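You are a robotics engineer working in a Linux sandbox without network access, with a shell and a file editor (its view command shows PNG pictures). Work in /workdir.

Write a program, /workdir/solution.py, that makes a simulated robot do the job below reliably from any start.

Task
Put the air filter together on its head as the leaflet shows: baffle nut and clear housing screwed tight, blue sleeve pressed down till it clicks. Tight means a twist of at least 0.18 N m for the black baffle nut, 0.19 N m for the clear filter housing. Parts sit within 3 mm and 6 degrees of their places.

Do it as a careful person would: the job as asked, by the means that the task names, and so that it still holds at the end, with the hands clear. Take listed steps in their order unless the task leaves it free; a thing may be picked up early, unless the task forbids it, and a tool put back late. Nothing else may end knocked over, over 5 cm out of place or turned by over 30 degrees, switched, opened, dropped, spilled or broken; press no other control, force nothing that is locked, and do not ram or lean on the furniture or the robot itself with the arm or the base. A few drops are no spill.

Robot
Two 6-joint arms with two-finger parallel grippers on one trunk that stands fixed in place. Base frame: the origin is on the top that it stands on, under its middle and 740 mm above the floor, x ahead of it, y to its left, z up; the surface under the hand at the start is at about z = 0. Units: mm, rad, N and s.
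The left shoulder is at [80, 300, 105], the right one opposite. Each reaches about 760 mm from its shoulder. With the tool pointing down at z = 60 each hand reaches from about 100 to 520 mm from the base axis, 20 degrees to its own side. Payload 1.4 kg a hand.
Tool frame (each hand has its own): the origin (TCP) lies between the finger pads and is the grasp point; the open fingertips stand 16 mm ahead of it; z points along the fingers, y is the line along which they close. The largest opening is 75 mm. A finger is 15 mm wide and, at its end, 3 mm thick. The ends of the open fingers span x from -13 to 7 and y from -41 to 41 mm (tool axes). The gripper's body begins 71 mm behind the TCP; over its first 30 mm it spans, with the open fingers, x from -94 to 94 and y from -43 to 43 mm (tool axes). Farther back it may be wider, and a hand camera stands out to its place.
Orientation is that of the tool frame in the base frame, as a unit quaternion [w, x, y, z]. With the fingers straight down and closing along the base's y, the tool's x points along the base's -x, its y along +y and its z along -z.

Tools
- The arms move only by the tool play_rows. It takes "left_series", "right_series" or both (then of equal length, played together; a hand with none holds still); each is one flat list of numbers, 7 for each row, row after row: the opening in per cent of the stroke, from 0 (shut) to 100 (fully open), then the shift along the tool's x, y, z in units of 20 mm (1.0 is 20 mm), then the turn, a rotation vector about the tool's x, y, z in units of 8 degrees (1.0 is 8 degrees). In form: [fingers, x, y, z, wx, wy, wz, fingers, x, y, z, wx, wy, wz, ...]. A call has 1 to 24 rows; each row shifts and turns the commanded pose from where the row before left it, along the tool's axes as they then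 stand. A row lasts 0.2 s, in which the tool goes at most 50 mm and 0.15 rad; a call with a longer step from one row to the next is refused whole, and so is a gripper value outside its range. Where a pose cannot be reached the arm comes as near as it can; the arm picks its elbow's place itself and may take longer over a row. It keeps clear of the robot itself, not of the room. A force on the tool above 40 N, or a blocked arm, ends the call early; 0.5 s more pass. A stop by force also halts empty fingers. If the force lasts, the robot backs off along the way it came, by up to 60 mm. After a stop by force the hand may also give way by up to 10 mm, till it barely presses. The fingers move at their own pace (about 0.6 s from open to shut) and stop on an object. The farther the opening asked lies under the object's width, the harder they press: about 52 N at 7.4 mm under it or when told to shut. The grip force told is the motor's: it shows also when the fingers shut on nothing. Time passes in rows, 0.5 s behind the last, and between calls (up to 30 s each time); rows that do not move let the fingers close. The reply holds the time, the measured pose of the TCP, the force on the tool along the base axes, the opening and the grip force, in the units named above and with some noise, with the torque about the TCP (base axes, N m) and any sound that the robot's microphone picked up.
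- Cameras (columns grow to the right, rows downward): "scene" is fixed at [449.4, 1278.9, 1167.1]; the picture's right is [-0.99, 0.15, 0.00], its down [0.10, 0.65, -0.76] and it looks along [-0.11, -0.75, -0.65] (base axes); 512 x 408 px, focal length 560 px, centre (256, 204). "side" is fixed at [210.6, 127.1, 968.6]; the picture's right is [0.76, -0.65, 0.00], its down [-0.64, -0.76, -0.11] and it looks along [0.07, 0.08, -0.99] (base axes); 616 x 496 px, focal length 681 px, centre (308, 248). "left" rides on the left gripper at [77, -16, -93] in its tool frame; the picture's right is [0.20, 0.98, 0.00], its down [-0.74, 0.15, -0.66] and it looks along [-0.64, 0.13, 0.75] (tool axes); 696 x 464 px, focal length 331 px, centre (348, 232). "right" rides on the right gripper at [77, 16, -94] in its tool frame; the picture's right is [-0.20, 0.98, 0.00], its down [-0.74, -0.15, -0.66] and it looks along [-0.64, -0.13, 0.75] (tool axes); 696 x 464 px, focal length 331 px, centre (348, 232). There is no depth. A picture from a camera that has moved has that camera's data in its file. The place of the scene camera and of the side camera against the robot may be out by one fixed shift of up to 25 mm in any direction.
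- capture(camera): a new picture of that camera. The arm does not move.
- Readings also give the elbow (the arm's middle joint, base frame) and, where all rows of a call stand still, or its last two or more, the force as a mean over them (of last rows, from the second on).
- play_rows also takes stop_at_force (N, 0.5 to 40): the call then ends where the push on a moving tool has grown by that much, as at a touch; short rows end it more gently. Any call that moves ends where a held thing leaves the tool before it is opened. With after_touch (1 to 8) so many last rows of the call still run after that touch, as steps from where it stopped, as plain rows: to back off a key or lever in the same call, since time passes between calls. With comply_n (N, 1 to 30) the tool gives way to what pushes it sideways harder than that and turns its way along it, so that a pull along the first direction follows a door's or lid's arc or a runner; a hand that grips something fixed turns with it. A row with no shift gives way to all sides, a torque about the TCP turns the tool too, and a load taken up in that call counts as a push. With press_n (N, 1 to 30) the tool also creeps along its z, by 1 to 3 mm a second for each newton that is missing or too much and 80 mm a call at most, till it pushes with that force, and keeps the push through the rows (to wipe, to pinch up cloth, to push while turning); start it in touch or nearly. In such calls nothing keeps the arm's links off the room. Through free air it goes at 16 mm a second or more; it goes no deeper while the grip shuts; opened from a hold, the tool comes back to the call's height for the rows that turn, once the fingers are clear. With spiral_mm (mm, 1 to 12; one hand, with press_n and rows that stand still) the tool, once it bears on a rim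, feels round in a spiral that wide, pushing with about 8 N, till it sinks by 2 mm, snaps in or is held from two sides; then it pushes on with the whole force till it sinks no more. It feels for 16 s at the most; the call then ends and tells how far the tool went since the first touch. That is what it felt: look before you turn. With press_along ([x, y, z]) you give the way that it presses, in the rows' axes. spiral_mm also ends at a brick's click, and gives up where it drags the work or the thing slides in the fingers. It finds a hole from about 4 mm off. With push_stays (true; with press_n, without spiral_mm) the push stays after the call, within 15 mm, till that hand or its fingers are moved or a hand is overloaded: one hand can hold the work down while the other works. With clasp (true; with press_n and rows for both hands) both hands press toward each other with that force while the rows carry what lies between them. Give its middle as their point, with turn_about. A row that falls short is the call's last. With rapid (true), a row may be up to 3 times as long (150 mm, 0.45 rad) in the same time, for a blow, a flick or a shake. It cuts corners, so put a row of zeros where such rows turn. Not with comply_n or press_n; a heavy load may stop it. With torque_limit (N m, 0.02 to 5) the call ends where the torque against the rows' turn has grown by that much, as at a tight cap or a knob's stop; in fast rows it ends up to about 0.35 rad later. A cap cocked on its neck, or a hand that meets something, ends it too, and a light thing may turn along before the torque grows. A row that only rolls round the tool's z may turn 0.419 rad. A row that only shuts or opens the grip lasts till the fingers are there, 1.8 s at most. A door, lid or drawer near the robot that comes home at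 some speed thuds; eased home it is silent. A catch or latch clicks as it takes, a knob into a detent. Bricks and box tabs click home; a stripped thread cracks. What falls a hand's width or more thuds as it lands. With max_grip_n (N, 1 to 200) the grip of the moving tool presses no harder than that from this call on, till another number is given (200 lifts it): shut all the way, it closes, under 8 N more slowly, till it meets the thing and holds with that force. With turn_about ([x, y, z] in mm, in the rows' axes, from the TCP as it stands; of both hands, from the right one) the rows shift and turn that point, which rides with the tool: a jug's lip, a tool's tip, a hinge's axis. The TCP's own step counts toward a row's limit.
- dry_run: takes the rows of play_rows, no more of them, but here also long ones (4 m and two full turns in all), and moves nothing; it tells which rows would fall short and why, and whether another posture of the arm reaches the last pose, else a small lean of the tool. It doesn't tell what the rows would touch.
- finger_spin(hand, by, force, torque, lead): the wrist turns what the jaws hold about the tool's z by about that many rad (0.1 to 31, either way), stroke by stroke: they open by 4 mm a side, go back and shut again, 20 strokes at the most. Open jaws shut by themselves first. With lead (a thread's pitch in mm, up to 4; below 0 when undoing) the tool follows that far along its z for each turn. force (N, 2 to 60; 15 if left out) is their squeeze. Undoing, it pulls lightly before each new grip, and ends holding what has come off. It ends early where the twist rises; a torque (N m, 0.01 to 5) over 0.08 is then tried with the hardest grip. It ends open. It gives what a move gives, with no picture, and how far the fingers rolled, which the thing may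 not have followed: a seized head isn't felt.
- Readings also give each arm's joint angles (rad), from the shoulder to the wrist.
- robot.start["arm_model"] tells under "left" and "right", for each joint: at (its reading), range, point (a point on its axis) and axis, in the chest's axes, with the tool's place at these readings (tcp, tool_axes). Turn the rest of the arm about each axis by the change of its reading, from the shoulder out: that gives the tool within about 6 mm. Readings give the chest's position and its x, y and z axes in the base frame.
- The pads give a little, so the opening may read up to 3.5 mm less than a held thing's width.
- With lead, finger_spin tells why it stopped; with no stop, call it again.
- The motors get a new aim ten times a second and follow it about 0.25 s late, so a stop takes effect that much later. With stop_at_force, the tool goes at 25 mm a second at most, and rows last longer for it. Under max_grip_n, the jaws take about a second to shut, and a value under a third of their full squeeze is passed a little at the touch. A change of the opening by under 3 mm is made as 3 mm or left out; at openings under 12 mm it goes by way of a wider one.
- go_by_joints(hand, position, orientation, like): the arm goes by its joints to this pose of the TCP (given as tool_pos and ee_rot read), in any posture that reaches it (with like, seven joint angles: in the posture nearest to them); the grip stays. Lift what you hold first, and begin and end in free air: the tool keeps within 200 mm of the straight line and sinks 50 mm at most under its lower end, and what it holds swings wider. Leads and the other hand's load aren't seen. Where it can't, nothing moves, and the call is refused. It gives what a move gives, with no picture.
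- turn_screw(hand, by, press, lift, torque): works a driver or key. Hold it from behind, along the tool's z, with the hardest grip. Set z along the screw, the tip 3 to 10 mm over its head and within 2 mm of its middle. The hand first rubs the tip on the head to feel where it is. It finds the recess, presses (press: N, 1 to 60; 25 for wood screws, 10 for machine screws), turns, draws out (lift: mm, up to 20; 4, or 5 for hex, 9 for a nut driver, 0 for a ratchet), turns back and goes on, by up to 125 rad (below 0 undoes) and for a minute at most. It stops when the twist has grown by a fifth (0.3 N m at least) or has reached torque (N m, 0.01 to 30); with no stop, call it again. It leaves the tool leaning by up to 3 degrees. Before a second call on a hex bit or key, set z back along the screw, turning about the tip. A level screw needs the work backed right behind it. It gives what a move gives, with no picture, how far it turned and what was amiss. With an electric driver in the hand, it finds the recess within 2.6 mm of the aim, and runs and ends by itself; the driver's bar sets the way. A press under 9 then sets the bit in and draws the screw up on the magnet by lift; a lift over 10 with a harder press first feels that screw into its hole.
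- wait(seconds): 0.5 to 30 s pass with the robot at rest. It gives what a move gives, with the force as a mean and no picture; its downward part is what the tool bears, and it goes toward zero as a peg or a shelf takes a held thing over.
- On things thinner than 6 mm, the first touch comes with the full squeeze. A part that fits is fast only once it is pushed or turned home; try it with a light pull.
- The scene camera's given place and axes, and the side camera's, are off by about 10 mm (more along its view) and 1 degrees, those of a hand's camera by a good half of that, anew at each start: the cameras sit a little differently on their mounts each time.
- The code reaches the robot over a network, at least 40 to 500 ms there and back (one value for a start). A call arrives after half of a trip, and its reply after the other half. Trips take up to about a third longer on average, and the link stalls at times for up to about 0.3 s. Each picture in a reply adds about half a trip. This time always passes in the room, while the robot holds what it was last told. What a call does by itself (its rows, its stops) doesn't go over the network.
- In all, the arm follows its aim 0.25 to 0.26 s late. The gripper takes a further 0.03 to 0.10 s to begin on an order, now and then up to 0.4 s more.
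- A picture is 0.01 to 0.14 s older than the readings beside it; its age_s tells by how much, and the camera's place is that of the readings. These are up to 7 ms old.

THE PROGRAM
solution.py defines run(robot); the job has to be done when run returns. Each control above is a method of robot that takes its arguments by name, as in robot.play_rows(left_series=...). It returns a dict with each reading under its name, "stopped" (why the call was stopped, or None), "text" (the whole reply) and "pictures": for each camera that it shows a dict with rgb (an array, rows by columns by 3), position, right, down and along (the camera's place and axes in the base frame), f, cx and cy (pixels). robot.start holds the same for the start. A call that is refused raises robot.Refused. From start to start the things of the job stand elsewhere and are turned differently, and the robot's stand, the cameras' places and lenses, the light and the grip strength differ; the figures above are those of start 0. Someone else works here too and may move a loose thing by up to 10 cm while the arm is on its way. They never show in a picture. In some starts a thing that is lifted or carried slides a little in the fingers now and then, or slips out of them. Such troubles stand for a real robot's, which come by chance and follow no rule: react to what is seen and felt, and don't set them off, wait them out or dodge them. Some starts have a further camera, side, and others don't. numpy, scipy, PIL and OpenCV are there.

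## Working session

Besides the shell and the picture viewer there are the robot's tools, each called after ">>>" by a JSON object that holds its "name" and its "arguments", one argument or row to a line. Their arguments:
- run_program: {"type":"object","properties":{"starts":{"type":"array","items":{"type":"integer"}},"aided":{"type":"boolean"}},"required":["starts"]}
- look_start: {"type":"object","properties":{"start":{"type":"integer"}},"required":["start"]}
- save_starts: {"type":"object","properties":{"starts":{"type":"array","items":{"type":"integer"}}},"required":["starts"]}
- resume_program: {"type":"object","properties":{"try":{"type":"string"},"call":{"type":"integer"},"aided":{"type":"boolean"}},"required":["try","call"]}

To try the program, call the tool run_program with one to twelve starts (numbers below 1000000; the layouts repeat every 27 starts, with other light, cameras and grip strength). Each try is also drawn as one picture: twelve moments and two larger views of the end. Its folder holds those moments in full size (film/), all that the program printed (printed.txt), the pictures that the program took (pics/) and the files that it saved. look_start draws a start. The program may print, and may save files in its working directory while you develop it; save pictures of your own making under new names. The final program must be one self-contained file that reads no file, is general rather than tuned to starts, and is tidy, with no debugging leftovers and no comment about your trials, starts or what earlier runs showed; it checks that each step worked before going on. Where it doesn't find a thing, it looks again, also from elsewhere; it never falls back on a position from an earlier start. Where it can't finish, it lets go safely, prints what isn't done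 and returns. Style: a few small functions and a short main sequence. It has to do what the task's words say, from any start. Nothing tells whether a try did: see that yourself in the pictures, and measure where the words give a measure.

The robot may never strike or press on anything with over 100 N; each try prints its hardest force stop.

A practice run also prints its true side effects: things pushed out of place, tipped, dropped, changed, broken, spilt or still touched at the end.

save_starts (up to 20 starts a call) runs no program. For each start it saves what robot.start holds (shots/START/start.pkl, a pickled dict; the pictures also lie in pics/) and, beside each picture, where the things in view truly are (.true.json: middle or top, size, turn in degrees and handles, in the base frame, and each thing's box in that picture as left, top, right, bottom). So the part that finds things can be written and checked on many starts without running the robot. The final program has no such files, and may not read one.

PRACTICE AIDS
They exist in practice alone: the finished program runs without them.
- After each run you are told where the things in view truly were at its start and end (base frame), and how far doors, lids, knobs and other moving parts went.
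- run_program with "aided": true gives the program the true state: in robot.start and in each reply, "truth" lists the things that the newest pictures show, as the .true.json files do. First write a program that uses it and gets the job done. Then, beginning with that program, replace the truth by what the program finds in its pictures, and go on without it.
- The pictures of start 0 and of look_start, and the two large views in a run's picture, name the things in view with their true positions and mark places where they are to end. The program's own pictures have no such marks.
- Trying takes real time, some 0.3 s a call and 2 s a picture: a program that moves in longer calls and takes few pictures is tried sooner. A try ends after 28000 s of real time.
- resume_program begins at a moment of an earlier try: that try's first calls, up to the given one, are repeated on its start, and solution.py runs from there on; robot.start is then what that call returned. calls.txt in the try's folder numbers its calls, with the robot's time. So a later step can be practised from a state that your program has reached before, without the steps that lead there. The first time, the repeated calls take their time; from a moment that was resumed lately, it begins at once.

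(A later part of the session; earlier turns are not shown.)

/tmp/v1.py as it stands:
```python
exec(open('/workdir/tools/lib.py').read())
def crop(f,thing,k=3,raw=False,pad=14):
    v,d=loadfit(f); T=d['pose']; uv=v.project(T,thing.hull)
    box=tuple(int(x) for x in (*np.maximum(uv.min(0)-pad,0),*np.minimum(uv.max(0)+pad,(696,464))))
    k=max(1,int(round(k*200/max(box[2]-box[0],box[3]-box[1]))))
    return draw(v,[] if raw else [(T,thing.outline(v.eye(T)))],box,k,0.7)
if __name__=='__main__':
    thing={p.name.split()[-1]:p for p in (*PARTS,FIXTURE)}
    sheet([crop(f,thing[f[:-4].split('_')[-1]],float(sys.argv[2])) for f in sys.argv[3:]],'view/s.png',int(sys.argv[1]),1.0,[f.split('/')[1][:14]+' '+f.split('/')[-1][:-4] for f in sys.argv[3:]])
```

View /workdir/view/s.png

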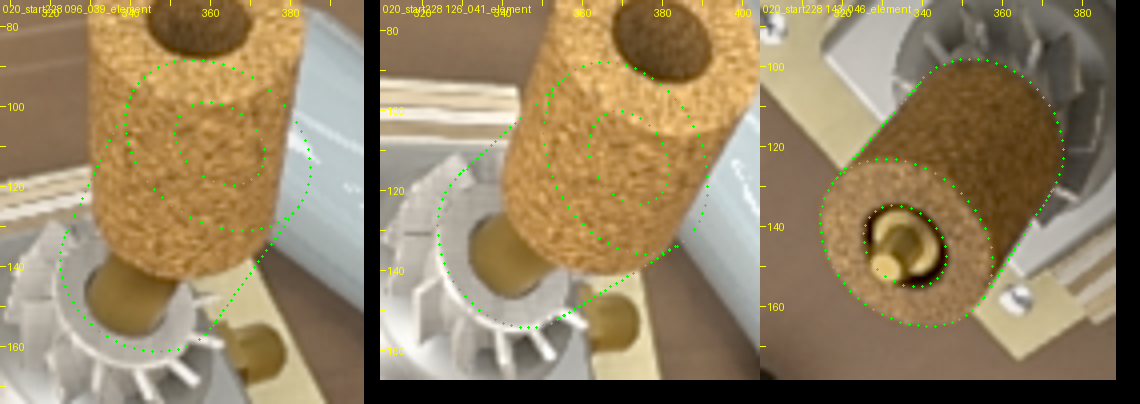

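```bash
cd /workdir; W=150 tools/lg runs/020_start228 "done_nut" | sed '/over_housing/q' | grep -v "^#\|^travel" | cut -c1-120 | head -60; W=150 tools/lg runs/020_start228 "done_housing" | grep -v "^#\|^travel\| m " | cut -c1-120 | head -20; W=170 tools/lg runs/020_start231 "over_sleeve" | grep -v "^travel\| m " | cut -c1-170
```

```text
runs/020_start228
CHECKPOINT done_nut call 238
PLAN filter housing -10.1 left tilt 115 [[0.98 -0.21 0.]
 [292.53 508.26 23.4]]
 sight filter housing 0.47 [343.23 49.13 23.73] 0.0
 m housing share 0.66 [-0.9 0.18 -2.41 1.68 0.12 0.01] chi 0
 at filter housing [294.5 58.76 23.4]
TROUBLE filter housing it stands elsewhere
PLAN filter housing -5.3 left tilt -45 [[0. 0. 1.]
 [388.98 366.8 0.]]
 sight filter housing 0.49 [283.65 60.64 20.96] 0.0
 m housing share 0.58 [2.37 0.08 0.92 -0.6 0.4 0.33] chi 2
 at filter housing [333.8 51.45 23.4]
TROUBLE filter housing it stands elsewhere
PLAN filter housing -10.2 left tilt 115 [[-0.38 0.92 0.]
 [429.39 396.89 23.4]]
 sight filter housing 0.46 [280.33 62.29 24.62] 0.0
 m housing share 0.66 [-0.89 0.09 0.21 -0.08 0.01 0.06] chi 1
 at filter housing [329.58 52.02 23.4]
 m housing share 0.61 [-0.66 -0.03 0.17 -0. -0.09 -0.01] chi 0
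 m housing share 0.61 [0.03 -0.07 -0.16 0.07 -0.07 -0.01] chi 0
 m housing share 0.53 [-0.29 0.12 0.45 0.22 0.26 0.01] chi 0
 m housing share 0.52 [-0.29 0.13 0.47 0.22 0.27 0.01] chi 0
 m housing share 0.60 [0.04 0.02 0.08 0.02 0.05 0.] chi 0
 m housing share 0.71 [-0.27 0.01 -9.25 0.03 0.32 0.] chi 3
 SLID [-0.57 0.09 -8.81 0. 0.01 -0.]
way out [23.11 19.97 13.29] [7.12 5.44 1.27]
PLAN filter housing -3.6 left tilt 77 
 sight filter housing 0.38 [432.7 392.17 23.03] 0.0
TROUBLE filter housing it is no longer in sight
 m head share 0.85 [0.8 1.04 -1.46 0.34 -0.04 0.05] chi 2
INSPECT filter housing 0.14 [-0.2 0.09 55.72 0.06 -0.13 -0.] colour 0.46
 sight filter housing 0.10 [91.97 249.38 32.14] 0.0
 sight filter housing 0.14 [87.29 255.33 23.42] 0.0
 sight filter housing 0.00 0.0
 sight filter housing 0.24 [35.02 408.25 24.22] 0.0
 sight filter housing 0.00 [71.95 170.66 22.69] 0.0
 sight filter housing 0.00 0.0
 sight filter housing 0.25 [428.57 418.97 10.32] 0.0
 sight filter housing 0.00 0.0
 sight filter housing 0.00 0.0
 sight filter housing 0.11 [80. -284.58 28.35] 0.0
 sight filter housing 0.54 [432.95 394.32 21.38] 0.0
 sight filter housing 0.06 [87.28 403.78 26.22] 0.0
 sight filter housing 0.25 [-105.42 174.83 26.17] 0.0
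 sight filter housing 0.63 [432.84 392.98 22.91] 0.0
 m housing share 0.74 [0.13 0.02 -0.32 -0. -0.16 -0.03] chi 0
 at filter housing [413.5 438.51 23.4]
PLAN filter housing -3.5 left tilt 77 
 sight filter housing 0.57 [432.53 393.72 22.35] 0.0
 m housing share 0.71 [0.74 -0.02 -0.15 -0.01 -0.07 0.08] chi 0
 at filter housing [413.52 439.59 23.4]
 m housing share 0.77 [0.38 -0.15 -1.55 0.11 -0.04 -0.] chi 1
 m housing share 0.75 [-0.44 0.33 -0.28 0.02 -0.12 -0.04] chi 1
 m housing share 0.73 [0.5 0. 0.12 0.01 -0.45 0.] chi 0
 m housing share 0.72 [0.66 0.02 0.14 0.01 -0.57 -0.] chi 0
 m housing share 0.75 [0.04 0.14 0.08 0.18 0.06 -0.] chi 1
 m housing share 0.75 [-0.02 0.13 0.06 0.18 0.15 -0.] chi 1
 m head share 0.00 [0. 0. 0. 0. 0. -0.] chi 0
align miss [-2.62 -1.7 2.97 0.08 0.92 -0.23]
runs/020_start228
CHECKPOINT done_housing call 376
PLAN guard sleeve -2.7 left tilt 30 
 sight guard sleeve 0.60 [273.4 350.92 1.18] 1.0
 at guard sleeve [273. 348.91 31.]
align miss [-0.19 1.46 8.09 0.14 0.04 0.84]
align miss [0.79 0.28 0.4 -0.11 -0.19 -0.21]
CHECKPOINT over_sleeve call 395
way out [24.4 23.91 23.8] [8.56 8.76 8.75]
INSPECT guard sleeve 0.87 [0.33 0. 57.76 -0.36 -0.02 0.] colour 0.58
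STROKE 0.0 240.00000000000003
way out [-38.34 -38.34 24.07] [8.7 8.7 8.69]
way out [-32.89 -33.3 23.09] [8.36 8.32 8.32]
INSPECT guard sleeve 0.78 [-0.14 0.12 56.61 -0.53 -0.08 -0.] colour 0.35
CHECKPOINT done_sleeve call 416
runs/020_start231
CHECKPOINT over_sleeve call 298
#299 t=553 l p24 press_n=4 [302.3 194.5 175.8] rel [-0.7 1. 119.8] F 1.6 -0.2 1.1 M 0.06 0.01 0.05 op 52.8 49.1 
#300 t=558 l p24 press_n=4 [302.1 194.5 132.7] rel [-0.6 1.1 76.7] F 1.3 -0.4 0.9 M -0.01 0.02 0.03 op 52.8 49.8 
#301 t=561 l p10 press_n=4 [301.6 193.9 113.8] rel [-1.3 1. 57.8] F 1.7 -1.3 1.9 M 0.02 0.06 0.0 op 52.8 49.5 
#302 t=562 l p2 press_n=4 [301.8 195. 113.] rel [-0.5 1.5 57.] F 0.6 -0.4 10.4 M 0.14 0.24 0.01 op 52.8 49.8 
#303 t=563 l p1 max_grip_n=60 [301.1 193.8 111.5] F 0.1 -1.0 2.6 M 0.04 0.05 0.03 op 72.9 0.0 
way out [22.18 21.32 19.43] [7.28 7.2 7.18]
#304 t=564 l p5 [277. 208.7 184.6] F 0.5 -1.0 -2.6 M -0.03 -0.02 0.07 op 72.9 0.0 
#305 t=565 l p1 [274.6 217.5 168.] F 2.7 0.2 1.5 M 0.03 0.04 0.04 op 72.9 0.0 
INSPECT guard sleeve 0.82 [-0.26 0.19 58.22 -0.1 -0.15 -0.] colour 0.68
STROKE -14.999999999999998 252.0
#307 t=566 l p1 max_grip_n=60 [275.3 218.2 168.1] F 3.0 -1.0 2.1 M 0.01 0.02 0.02 op 72.9 0.1 
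way out [-76.81 -63.97 22.61] [8.73 8.65 8.65]
#308 t=568 l p4 [297.2 193.7 175.5] F -4.1 1.2 -4.2 M -0.08 0.01 -0.05 op 72.9 0.0 
#309 t=569 l p4 [307.5 192.6 122.8] F 1.2 -0.1 1.9 M -0.04 0.03 -0.03 op 72.9 0.1 
#310 t=570 l p1 [310. 191.1 113.5] F -2.4 1.6 -0.5 M -0.02 0.03 0.0 op 72.9 0.1 
#311 t=571 l p1 [309.7 191.9 114.1] F 4.3 -1.1 0.2 M -0.05 -0.03 0.0 op 72.9 0.0 
#313 t=572 l p1 [308.9 192.6 115.2] F 3.9 -1.2 1.1 M -0.01 -0.04 0.0 op 72.9 0.0 
#314 t=573 l p1 max_grip_n=60 [307. 192.5 115.9] F 0.0 0.0 -0.5 M -0.03 0.0 -0.01 op 53.8 50.2 
#315 t=575 l p4 press_n=10 [306.3 193. 113.9] F 3.3 -2.4 10.6 M 0.17 0.06 -0.03 op 53.8 49.7 
#316 t=576 l p4 press_n=15 [306.1 192.9 113.4] F 1.8 -0.9 13.7 M 0.15 0.04 -0.06 op 53.8 49.3 
#317 t=578 l p4 press_n=20 [305.4 192.4 111.1] F 7.7 -3.6 20.2 M -0.01 0.16 -0.04 op 53.5 49.2 {'heard': 'snap'}
#318 t=579 l p6 press_n=1 [306.8 191.7 113.6] F 1.9 0.2 -0.5 M -0.13 -0.04 -0.04 op 53.5 50.2 
#319 t=580 l p1 max_grip_n=60 [306.6 192.9 113.4] F 2.8 -1.0 0.1 M -0.02 0.04 0.03 op 72.6 0.1 
way out [-73.22 -61.04 21.43] [8.03 8.1 8.1]
#320 t=582 l p4 [297.1 195.6 173.6] F 3.9 -0.9 -0.3 M 0.01 0.0 0.0 op 72.6 0.2 
#321 t=583 l p4 [280.7 189.1 172.9] F 2.8 -1.2 1.9 M 0.0 0.07 -0.02 op 72.6 0.0 
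INSPECT guard sleeve 0.89 [-0.11 -0.19 56.53 -0.21 -0.1 0.] colour 0.32
CHECKPOINT done_sleeve call 322
#323 t=586 l p6 [337.8 299.8 269.8] F -2.9 0.9 -3.5 M 0.02 -0.05 -0.02 op 72.6 0.1 
```

```bash
cd /workdir; d=runs/020_start228; ls $d/fits/*housing.pkl | head -16 | xargs -n1 basename | tr '\n' ' '; python3 /tmp/v1.py 4 1.7 $(ls $d/fits/*housing.pkl | sed -n '1,5p;7p;10p;13p')
```

```text
025_007_housing.pkl 241_063_housing.pkl 244_064_housing.pkl 247_065_housing.pkl 249_066_housing.pkl 252_067_housing.pkl 259_068_housing.pkl 259_069_housing.pkl 262_070_housing.pkl 262_071_housing.pkl 271_073_housing.pkl 299_074_housing.pkl 302_075_housing.pkl 305_076_housing.pkl 309_077_housing.pkl 316_078_housing.pkl 
```

View /workdir/view/s.png

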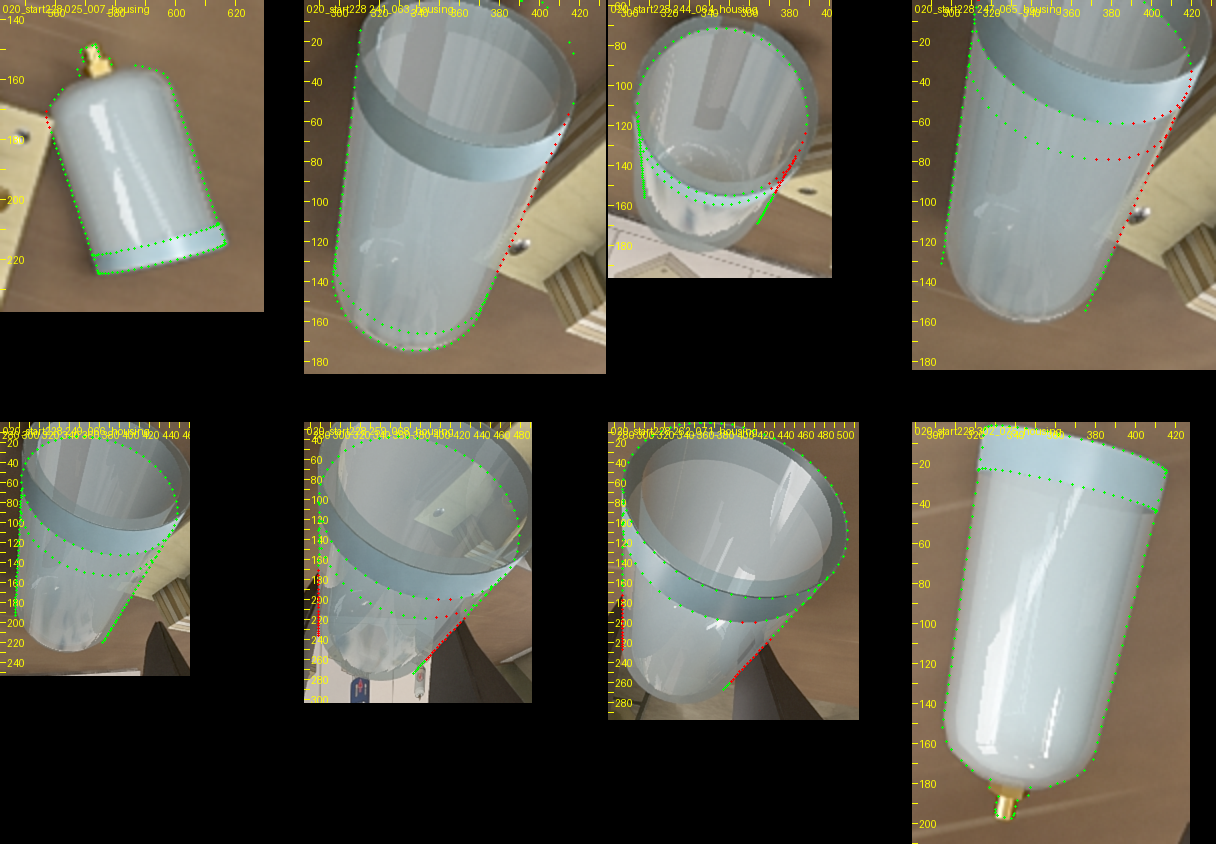

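```bash
cd /workdir; ls; wc -l src/*; ls runs | tail -20
```

```text
old
pics
runs
shots
solution.py
src
start0
tools
view
   80 src/a_geom.py
  179 src/b_vision.py
  135 src/c_things.py
   73 src/d_find.py
   96 src/e_kin.py
   45 src/f_route.py
   78 src/g_belief.py
  139 src/h_arm.py
   99 src/i_plan.py
  152 src/j_look.py
  220 src/k_steps.py
   59 src/z_main.py
 1355 total
009_start4
010_start19
010_start30
010_start34
010_start4
011_start9
012_start3
013_start3
014_start3
015_start3
016_start3
017_start3
018_start3
019_start3
020_start216
020_start217
020_start220
020_start224
020_start228
020_start231
```

```bash
cd /workdir; cat src/a_geom.py src/b_vision.py src/c_things.py
```

```text
"""Assemble the air filter: swirl ring, element, baffle nut, housing, guard sleeve.

Lengths are in mm, angles in rad, poses are 4 x 4 matrices. A part's frame has its origin in the middle of the face
that goes down on the head and z along its axis. The fixture's frame stands on the table under the stud.
"""
import copy
import itertools
from collections import namedtuple

import cv2
import numpy as np
from scipy.spatial.transform import Rotation

DEG = np.pi / 180
X, Y, Z = np.eye(3)


# ---------------------------------------------------------------- geometry

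def unit(v):
    return v / np.maximum(np.linalg.norm(v, axis=-1, keepdims=True), 1e-9)


def pose(shift=(0, 0, 0), turn=(0, 0, 0)):
    """The pose with this origin and rotation vector; both may be stacks."""
    shift, turn = np.broadcast_arrays(np.asarray(shift, float), np.asarray(turn, float))
    T = np.zeros(shift.shape[:-1] + (4, 4))
    T[..., :3, :3] = Rotation.from_rotvec(turn.reshape(-1, 3).copy()).as_matrix().reshape(T[..., :3, :3].shape)
    T[..., :3, 3], T[..., 3, 3] = shift, 1
    return T


def frame(origin, z, x):
    """The pose with this origin and z axis, and its x axis as near to x as can be."""
    z = unit(np.asarray(z, float))
    y = unit(np.cross(z, x))
    T = np.eye(4)
    T[:3] = np.column_stack([np.cross(y, z), y, z, origin])
    return T


def inv(T):
    return np.linalg.inv(T)


def place(T, points):
    return np.asarray(points, float) @ np.swapaxes(T[..., :3, :3], -1, -2) + (T[..., None, :3, 3] if T.ndim > 2 else T[:3, 3])


def turn_of(T):
    return Rotation.from_matrix(T[..., :3, :3]).as_rotvec()


def twist(T):
    return np.concatenate([T[..., :3, 3], turn_of(T)], -1)


def twisted(x):
    return pose(x[..., :3], x[..., 3:])


def spread(shift, turn):
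    """The covariance of a pose that may be off by so much."""
    return np.diag(np.r_[np.ones(3) * shift, np.ones(3) * turn] ** 2)


def raised(T, height):
    return pose(np.multiply.outer(height, Z)) @ T


def angle(a, b):
    return float(np.arccos(np.clip(unit(a) @ unit(b), -1, 1)))


def grid(*axes):
    return np.array(list(itertools.product(*axes)), float)


def backed(T, distance):
    return T @ pose(-np.multiply.outer(distance, Z))


# ---------------------------------------------------------------- fitting outlines to pictures
# An outline is an array (n, 3, 3): for each sample its point, its tangent and a vector that points out of the body.

def segment(a, b, out, step=3.0):
    a, b = np.asarray(a, float), np.asarray(b, float)
    n = max(1, round(np.linalg.norm(b - a) / step))
    points = a + (b - a) * ((np.arange(n) + 0.5) / n)[:, None]
    return np.stack(np.broadcast_arrays(points, unit(b - a), np.asarray(out, float)), 1)


def circle(radius, z, step=2.0, centre=(0, 0)):
    a = np.linspace(0, 2 * np.pi, max(8, round(2 * np.pi * radius / step)), endpoint=False)
    out = np.stack([np.cos(a), np.sin(a), 0 * a], 1)
    return np.stack([out * radius + [*centre, z], np.cross(Z, out), out], 1)


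def rectangle(low, high, z, step):
    corners = [(low[0], low[1], z), (high[0], low[1], z), (high[0], high[1], z), (low[0], high[1], z)]
    return np.concatenate([segment(corners[i - 1], corners[i], out, step) for i, out in enumerate((-X, -Y, X, Y))])


def flanks(profile, eye, step=2.0):
    """The two sides of a body of revolution round z, given as (radius, z) from the bottom up, as the eye sees them."""
    sides = [np.zeros((0, 3, 3))]
    for (r0, z0), (r1, z1) in zip(profile, profile[1:]):
        slope = (r1 - r0) / (z1 - z0)
        cosine = (r0 + slope * (eye[2] - z0)) / max(np.hypot(*eye[:2]), 1e-6)
        for a in np.arctan2(eye[1], eye[0]) + np.array([1, -1]) * np.arccos(cosine) if abs(cosine) < 1 else ():
            out = np.array([np.cos(a), np.sin(a), 0])
            sides.append(segment(r0 * out + z0 * Z, r1 * out + z1 * Z, out - slope * Z, step))
    return np.concatenate(sides)


def hidden(points, eye, boxes=(), cylinders=()):
    """Which points lie behind a box (low corner, high corner) or a cylinder round z (radius, low, high)."""
    ray = eye - points
    ray[np.abs(ray) < 1e-6] = 1e-6
    blocked = np.zeros(len(points), bool)
    least = 0.8 / np.linalg.norm(ray, axis=1)
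    for low, high in boxes:
        a, b = (np.add(low, 0.2) - points) / ray, (np.subtract(high, 0.2) - points) / ray
        blocked |= np.minimum(np.maximum(a, b).min(1), 1) > np.maximum(np.minimum(a, b).max(1), least)
    for radius, low, high in cylinders:
        a, b = (low + 0.2 - points[:, 2]) / ray[:, 2], (high - 0.2 - points[:, 2]) / ray[:, 2]
        flat = (ray[:, :2] ** 2).sum(1)
        middle = -(points[:, :2] * ray[:, :2]).sum(1) / flat
        half = np.sqrt(np.maximum(middle ** 2 - ((points[:, :2] ** 2).sum(1) - (radius - 0.2) ** 2) / flat, 0))
        leave = np.minimum(np.minimum(np.maximum(a, b), middle + half), 1)
        blocked |= leave > np.maximum(np.maximum(np.minimum(a, b), middle - half), least)
    return blocked


WOOD = np.float32([4.6, 0.26, -0.36])
Fit = namedtuple('Fit', 'pose doubt share')


class View:
    """A picture, the pose of its camera and a mask of the pixels that are not covered by the hand.

    A pixel's tint is its log brightness, its log of red over green and its log of blue over green.
    """

    def __init__(self, picture, camera=None):
        self.rgb = np.ascontiguousarray(picture['rgb'][..., :3], np.float32)
        self.smooth = cv2.GaussianBlur(self.rgb, (0, 0), 0.8)
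        self.f, self.centre = picture['f'], np.array([picture['cx'], picture['cy']]) - 0.5
        self.camera = frame(picture['position'], picture['along'], picture['right']) if camera is None else camera
        self.free = np.ones(self.rgb.shape[:2], np.uint8)
        self.contrast, self.fields = None, {}

    def project(self, T, points):
        local = place(inv(self.camera) @ T, points)
        return local[..., :2] / np.maximum(local[..., 2:], 1) * self.f + self.centre

    def rays(self, pixels):
        flat = (np.asarray(pixels, float) - self.centre) / self.f
        return unit(np.concatenate([flat, np.ones_like(flat[..., :1])], -1)) @ self.camera[:3, :3].T

    def on_level(self, pixels, height):
        """Where the pixels' rays meet a level plane; far away for rays that never do."""
        rays = self.rays(pixels)
        return self.camera[:3, 3] + rays * (height - self.camera[2, 3]) / np.minimum(rays[..., 2:], -1e-3)

    def eye(self, T):
        return place(inv(T), self.camera[:3, 3])

    def sample(self, image, pixels):
        flat = pixels.reshape(-1, 2).astype(np.float32)
        padded = np.resize(flat, (-(-len(flat) // 256), 256, 2))
        values = cv2.remap(image, padded, None, cv2.INTER_LINEAR if image.dtype == np.float32 else cv2.INTER_NEAREST)
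        return values.reshape((-1,) + image.shape[2:])[:len(flat)].reshape(pixels.shape[:-1] + image.shape[2:])

    def patch(self, T, points, margin=0):
        """A mask of the hull of the points, widened by so many pixels."""
        hull = cv2.convexHull(np.clip(self.project(T, points), -4000, 4000).round().astype(np.int32))
        mask = cv2.fillConvexPoly(np.zeros_like(self.free), hull, 1)
        return cv2.polylines(mask, [hull], True, 1, 2 * margin + 1) > 0

    def cover(self, T, points, margin=3):
        self.free[self.patch(T, points, margin)] = 0

    def trace(self, T, outline):
        """The outline's pixels, and their unit normals, pointing out of the body."""
        at, along, out = (self.project(T, outline[:, 0] + 0.1 * v) for v in (0, outline[:, 1], outline[:, 2]))
        normal = unit((along - at)[..., ::-1] * [1, -1])
        return at, normal * np.where((normal * (out - at)).sum(-1, keepdims=True) < 0, -1, 1)

    def field(self, blur):
        """The direction of the edges at each pixel, as the doubled angle's cosine and sine times their clarity."""
        if blur not in self.fields:
            level = np.log(self.smooth + 25)
            gx, gy = (cv2.Sobel(level, cv2.CV_32F, *d, scale=1 / 8) for d in ((1, 0), (0, 1)))
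            xx, xy, yy = (gx * gx).sum(2), (gx * gy).sum(2), (gy * gy).sum(2)
            both = np.dstack([xx - yy, 2 * xy]) / (xx + yy + 0.035 ** 2)[..., None]
            self.fields[blur] = cv2.GaussianBlur(both, (0, 0), blur) if blur else both
        return self.fields[blur]

    def agreement(self, T, outline, blur=0):
        """How well edges run along the outline, from 0 (chance) to 1, for one pose or a stack of them."""
        at, n = self.trace(T, outline)
        field, seen = self.sample(self.field(blur), at), self.sample(self.free, at)
        along = field[..., 0] * (n[..., 0] ** 2 - n[..., 1] ** 2) + field[..., 1] * 2 * n[..., 0] * n[..., 1]
        return (along * seen).sum(-1) / np.maximum(seen.sum(-1), 0.35 * len(outline))

    def nearest_edges(self, at, normal, reach, polarity=None):
        """For each pixel: the offset along its normal to the likeliest edge, and a weight for it."""
        steps = np.arange(-reach - 1.5, reach + 1.6, 0.5)
        line = at[:, None] + steps[:, None] * normal[:, None]
        side = normal[:, None, ::-1] * [1, -1]
        profile = sum(self.sample(self.smooth, line + k * side) for k in (-1, 0, 1)) / 3
        slope = (profile[:, 2:] - profile[:, :-2]) / (profile.mean((1, 2), keepdims=True) + 25)
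        strength = np.linalg.norm(slope, axis=2) if polarity is None else np.maximum(slope @ polarity, 0)
        before, peak, after = strength[:, :-2], strength[:, 1:-1], strength[:, 2:]
        offsets = steps[2:-2]
        merit = (peak >= before) * (peak >= after) * np.sqrt(peak) * np.exp(-0.7 * (offsets / reach) ** 2)
        pick = np.arange(len(at)), merit.argmax(1)
        fine = 0.25 * (after - before)[pick] / np.maximum((2 * peak - before - after)[pick], 1e-6)
        clear = self.sample(self.free, line).min(1) * (merit[pick] > 0)
        return offsets[pick[1]] + np.clip(fine, -0.5, 0.5), clear * peak[pick] ** 2 / (peak[pick] ** 2 + 0.05 ** 2)

    def fit(self, T, outline_of, prior, doubt, reaches=(6, 4, 3, 2, 2), polarity=None):
        """Draw the pose T onto the picture's edges; outline_of(eye) gives the outline.

        doubt is the covariance of the prior pose, as shift and turn in its own axes. Returns the pose, its
        covariance and the share of the visible outline that lies on edges.
        """
        x, stiff = twist(inv(prior) @ T), inv(doubt)
        nudges = np.vstack([np.zeros(6), np.diag([1e-2] * 3 + [1e-4] * 3)])
        for reach in reaches:
            poses = prior @ twisted(x + nudges)
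            outline = outline_of(self.eye(poses[0]))
            at, normal = self.trace(poses[0], outline)
            miss, weight = self.nearest_edges(at, normal, reach, polarity)
            slopes = ((self.project(poses[1:], outline[:, 0]) - at) * normal).sum(-1).T / nudges.sum(0)
            step = np.zeros(6)
            for scale in (reach, reach / 2, reach / 4, reach / 4):
                w = weight / (1 + ((miss - slopes @ step) / scale) ** 2) ** 2 / (0.5 + reach / 4) ** 2
                firmness = slopes.T * w @ slopes + stiff
                step = np.linalg.solve(firmness, slopes.T * w @ miss - stiff @ x)
            x += step
        seen = self.sample(self.free, at).sum()
        share = (weight * (np.abs(miss - slopes @ step) < 0.9)).sum() / max(seen, 0.35 * len(outline), 1)
        return Fit(prior @ twisted(x), inv(firmness), share)

    def likeness(self, colour):
        """How near each pixel comes to a colour: a tint less that of the table's wood nearby, and its spread."""
        if self.contrast is None:
            level = np.log(self.smooth + 8)
            tint = np.dstack([level.mean(2), level[..., 0] - level[..., 1], level[..., 2] - level[..., 1]])
            brown = (np.abs(tint[..., 1:] - WOOD[1:]) < (0.14, 0.18)).all(2)
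            tint -= np.median(tint[brown], 0) if brown.any() else WOOD
            wood = (np.abs(tint) < (0.7, 0.09, 0.14)).all(2).astype(np.float32)[..., None]
            shade = cv2.blur(cv2.blur(np.dstack([tint * wood, wood]), (35, 35)), (35, 35))
            self.contrast = tint - shade[..., :3] / (shade[..., 3:] + 0.05)
        near = np.exp(-0.5 * (((self.contrast - colour[0]) / colour[1]) ** 2).sum(2))
        like_wood = np.exp(-0.5 * ((self.contrast[..., 1:] / np.float32([0.06, 0.09])) ** 2).sum(2))
        return near * (1 - like_wood) * self.free


# ---------------------------------------------------------------- the things of the job

WORKPLACE = np.array([330., 100, 0])


class Part:
    """A body of revolution. solids are cylinders (radius, low, high); sides are its profiles and rims its round
    edges, both as (radius, z). heights tells where on its axis it is gripped, and how high its lower face stands
    when it is clear of the stack, when it has been caught by its guide and when it is seated."""

    def __init__(self, name, heights, colour, solids, sides, rims, rests):
        self.name, (self.hold, self.entry, self.caught, self.seat), self.colour = name, heights, np.float32(colour)
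        self.boxes, self.solids, self.sides, self.rims = [], solids, sides, rims
        self.last_seen = WORKPLACE
        self.radius, self.height = solids[0][0], solids[-1][2]
        self.hull = np.concatenate([circle(r, z, r / 2.5)[:, 0] for r, *ends in solids for z in ends])
        ways = {'upright': np.eye(4), 'lying': frame((-self.height / 2, 0, self.radius), X, -Z),
                'flipped': frame(self.height * Z, -Z, X)}
        self.rests = [ways[rest] for rest in rests.split()]

    def outline(self, eye):
        step = self.radius / 9
        lines = np.concatenate([circle(r, z, step) for r, z in self.rims] + [flanks(p, eye, step) for p in self.sides])
        return lines[~hidden(lines[:, 0], eye, cylinders=self.solids)]

    def balls(self, T):
        """Small balls that fill the part's shape at this pose."""
        rims = [circle(r - 4, z, 12)[:, 0] for r, low, high in self.solids if r > 4 for z in np.linspace(low + 4, high - 4, 2 + high // 30)]
        return balls(place(T, np.concatenate(rims)), 4)


RING = Part('swirl ring', (3, 119, 110, 66), [(0.82, -0.24, 0.3), (0.35, 0.09, 0.13)], [(16.5, 0, 10)],
            [], [(12.15, 10), (6.3, 10)], 'upright')
ELEMENT = Part('filter element', (20, 119, 110, 76), [(0.35, 0.03, -0.34), (0.55, 0.12, 0.2)], [(13, 0, 32)],
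               [[(13, 0), (13, 32)]], [(13, 0.3), (13, 31.7), (6.3, 31.8), (6.3, 0.2)], 'upright lying')
NUT = Part('baffle nut', (2.5, 119, 116, 108), [(-0.28, -0.23, 0.3), (0.4, 0.08, 0.1)], [(15.7, 0, 9), (14, 9, 12)],
           [[(15.7, 0), (15.7, 9)]], [(15.7, 0), (15.7, 9), (14, 12), (3.2, 12)], 'upright')
HOUSING = Part('filter housing', (55, 127, 64, 56), [(0.65, -0.31, 0.32), (0.4, 0.08, 0.1)],
               [(23.4, 0, 77), (12, 77, 86), (5.5, 86, 93), (3.1, 93, 100)],
               [[(23.4, 0), (23.4, 77), (19.5, 81.5), (13, 86)], [(6.3, 88), (6.3, 93.4)], [(3.1, 93.4), (3.1, 100)]],
               [(23.5, 0), (23.5, 8.8), (3.1, 100)], 'lying upright')
SLEEVE = Part('guard sleeve', (50, 163, 66, 56), [(-0.15, -0.5, 0.7), (0.9, 0.2, 0.22)], [(27.3, 0, 62)],
              [[(27.3, 0), (27.3, 62)]], [(27.3, 0), (27.3, 62), (23.9, 62), (23.9, 0)], 'upright lying')
PARTS, THREADED = (RING, ELEMENT, NUT, HOUSING, SLEEVE), (NUT, HOUSING)
STUD_TOP, TIGHT = 114, 0.3


class Fixture:
    """The filter head in its plywood cradle, with the parts that are mounted on it so far."""
    name, radius, rests = 'filter head', 55, [np.eye(4)]
    colour = np.float32([(0.72, -0.2, 0.08), (0.35, 0.07, 0.13)])
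    boxes = [((-70, -50, 0), (70, 50, 18)), ((-27, -27, 0), (27, 27, 56)), ((-32, 28, 0), (32, 46, 40.5)),
             ((-32, -46, 0), (32, -28, 40.5)), ((-52, -8, 28), (52, 8, 44))]
    hull = np.concatenate([grid(*zip(*box)) for box in boxes])
    edges = np.concatenate(
        [rectangle((-70, -50), (70, 50), 18, 4), rectangle((-26.8, -26.8), (26.8, 26.8), 56, 3), circle(19.4, 66.2, 3),
         rectangle((-32, 28), (32, 46), 40.5, 5), rectangle((-32, -46), (32, -28), 40.5, 5)]
        + [circle(3.5, 18, 2.5, centre) for centre in grid((-58, 58), (-38, 38))])

    def __init__(self):
        self.mounted = ()

    @property
    def solids(self):
        own = [(19.5, 56, 66), (5.85, 66, 107), (3, 107, STUD_TOP)]
        return own + [(r, low + part.seat, high + part.seat) for part in self.mounted for r, low, high in part.solids]

    def stack(self):
        return np.concatenate([circle(r, z, 10)[:, 0] for r, *ends in self.solids for z in ends])

    def outline(self, eye):
        lines = np.concatenate([self.edges, flanks([(5.85, 66), (5.85, 104)], eye, 2)])
        return lines[~hidden(lines[:, 0], eye, self.boxes, self.solids)]


FIXTURE = Fixture()


def on_head(part, is_there):
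    FIXTURE.mounted = PARTS[:PARTS.index(part) + bool(is_there)]


# ---------------------------------------------------------------- the gripper as its own camera sees it

# For the left hand, in tool axes with y from the finger's pad; the right hand is its mirror image.
MOUNT = frame((77.5, -16.2, -93.25), (-0.643, 0.133, 0.754), (0.2025, 0.979, 0))
FINGER_EDGES = {
    -1: np.array([(-51.7, 2.4, -36.5), (-17.3, 0, 1.7), (-4.3, 0, 15.8), (6.8, 0, 15.8), (6.1, 2.9, 15.8),
                  (6.6, 7.5, -11.5), (6.6, 25.1, -53.4), (6.4, 25.3, -58.9)]),
    1: np.array([(-50.0, 2.2, -34.3), (-16.9, 0, 2.2), (-4.5, 0, 15.8), (6.8, 0, 15.8), (6.5, 2.7, 15.1),
                 (6.6, 7.3, -11.1), (6.5, 22.9, -47.9), (5.8, 23.7, -62.6)])}
CARRIAGE = grid((-90, 8), (-64, 64), (-100, -60))


def finger_corners(opening, mirror):
    return [(edge + opening / 2 * Y) * [1, side * mirror, 1] for side, edge in FINGER_EDGES.items()]


def finger_outline(opening, mirror):
    lines = []
    for corners in finger_corners(opening, mirror):
        outward = np.sign(corners[-1, 1]) * Y
        outs = (-X - outward, Z - X - outward, Z - outward, X + Z, X + Z + outward, X + Z + outward, X + outward)
        lines += [segment(a, b, out) for a, b, out in zip(corners, corners[1:], outs)]
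    return np.concatenate(lines)


def nominal_mount(mirror):
    return np.diag([1, mirror, 1, 1]) @ MOUNT @ np.diag([mirror, 1, 1, 1])


def fit_mount(picture, opening, mirror):
    """The hand camera's pose in the tool frame, from where it sees the fingers, and the fit's quality."""
    view, outline = View(picture, nominal_mount(mirror)), finger_outline(opening, mirror)
    shifts = pose(grid(*[np.arange(-18, 19, 3)] * 3))
    at, normal = view.trace(shifts, outline)
    level = np.log(view.smooth.mean(2) + 10)
    seen = view.sample(view.free, at + 5 * normal) * view.sample(view.free, at - 5 * normal)
    contrast = np.clip(view.sample(level, at + 5 * normal) - view.sample(level, at - 5 * normal), -0.5, 0.5)
    best = shifts[np.argmax((contrast * seen).sum(1) / np.maximum(seen.sum(1), 60))]
    fit = view.fit(best, lambda eye: outline, np.eye(4), spread(8, 0.5 * DEG), (10, 8, 6, 4, 3, 2, 2), unit(np.ones(3)))
    return inv(fit.pose) @ view.camera, fit.share


def hand_view(picture, tool, mount, opening, mirror):
    """The view of a hand camera, with the fingers and their carriage masked."""
    view = View(picture, tool @ mount)
    for corners in finger_corners(opening, mirror):
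        root = corners[-1] * [1, 1, 0] - 62 * Z
        view.cover(tool, np.vstack([corners[:6], corners[5] * [1, 1, 0] - 20 * Z]))
        view.cover(tool, np.vstack([corners[[0, 5, 6, 7]], root, corners[0] - [25, 0, 25]]))
    view.cover(tool, CARRIAGE)
    return view
```

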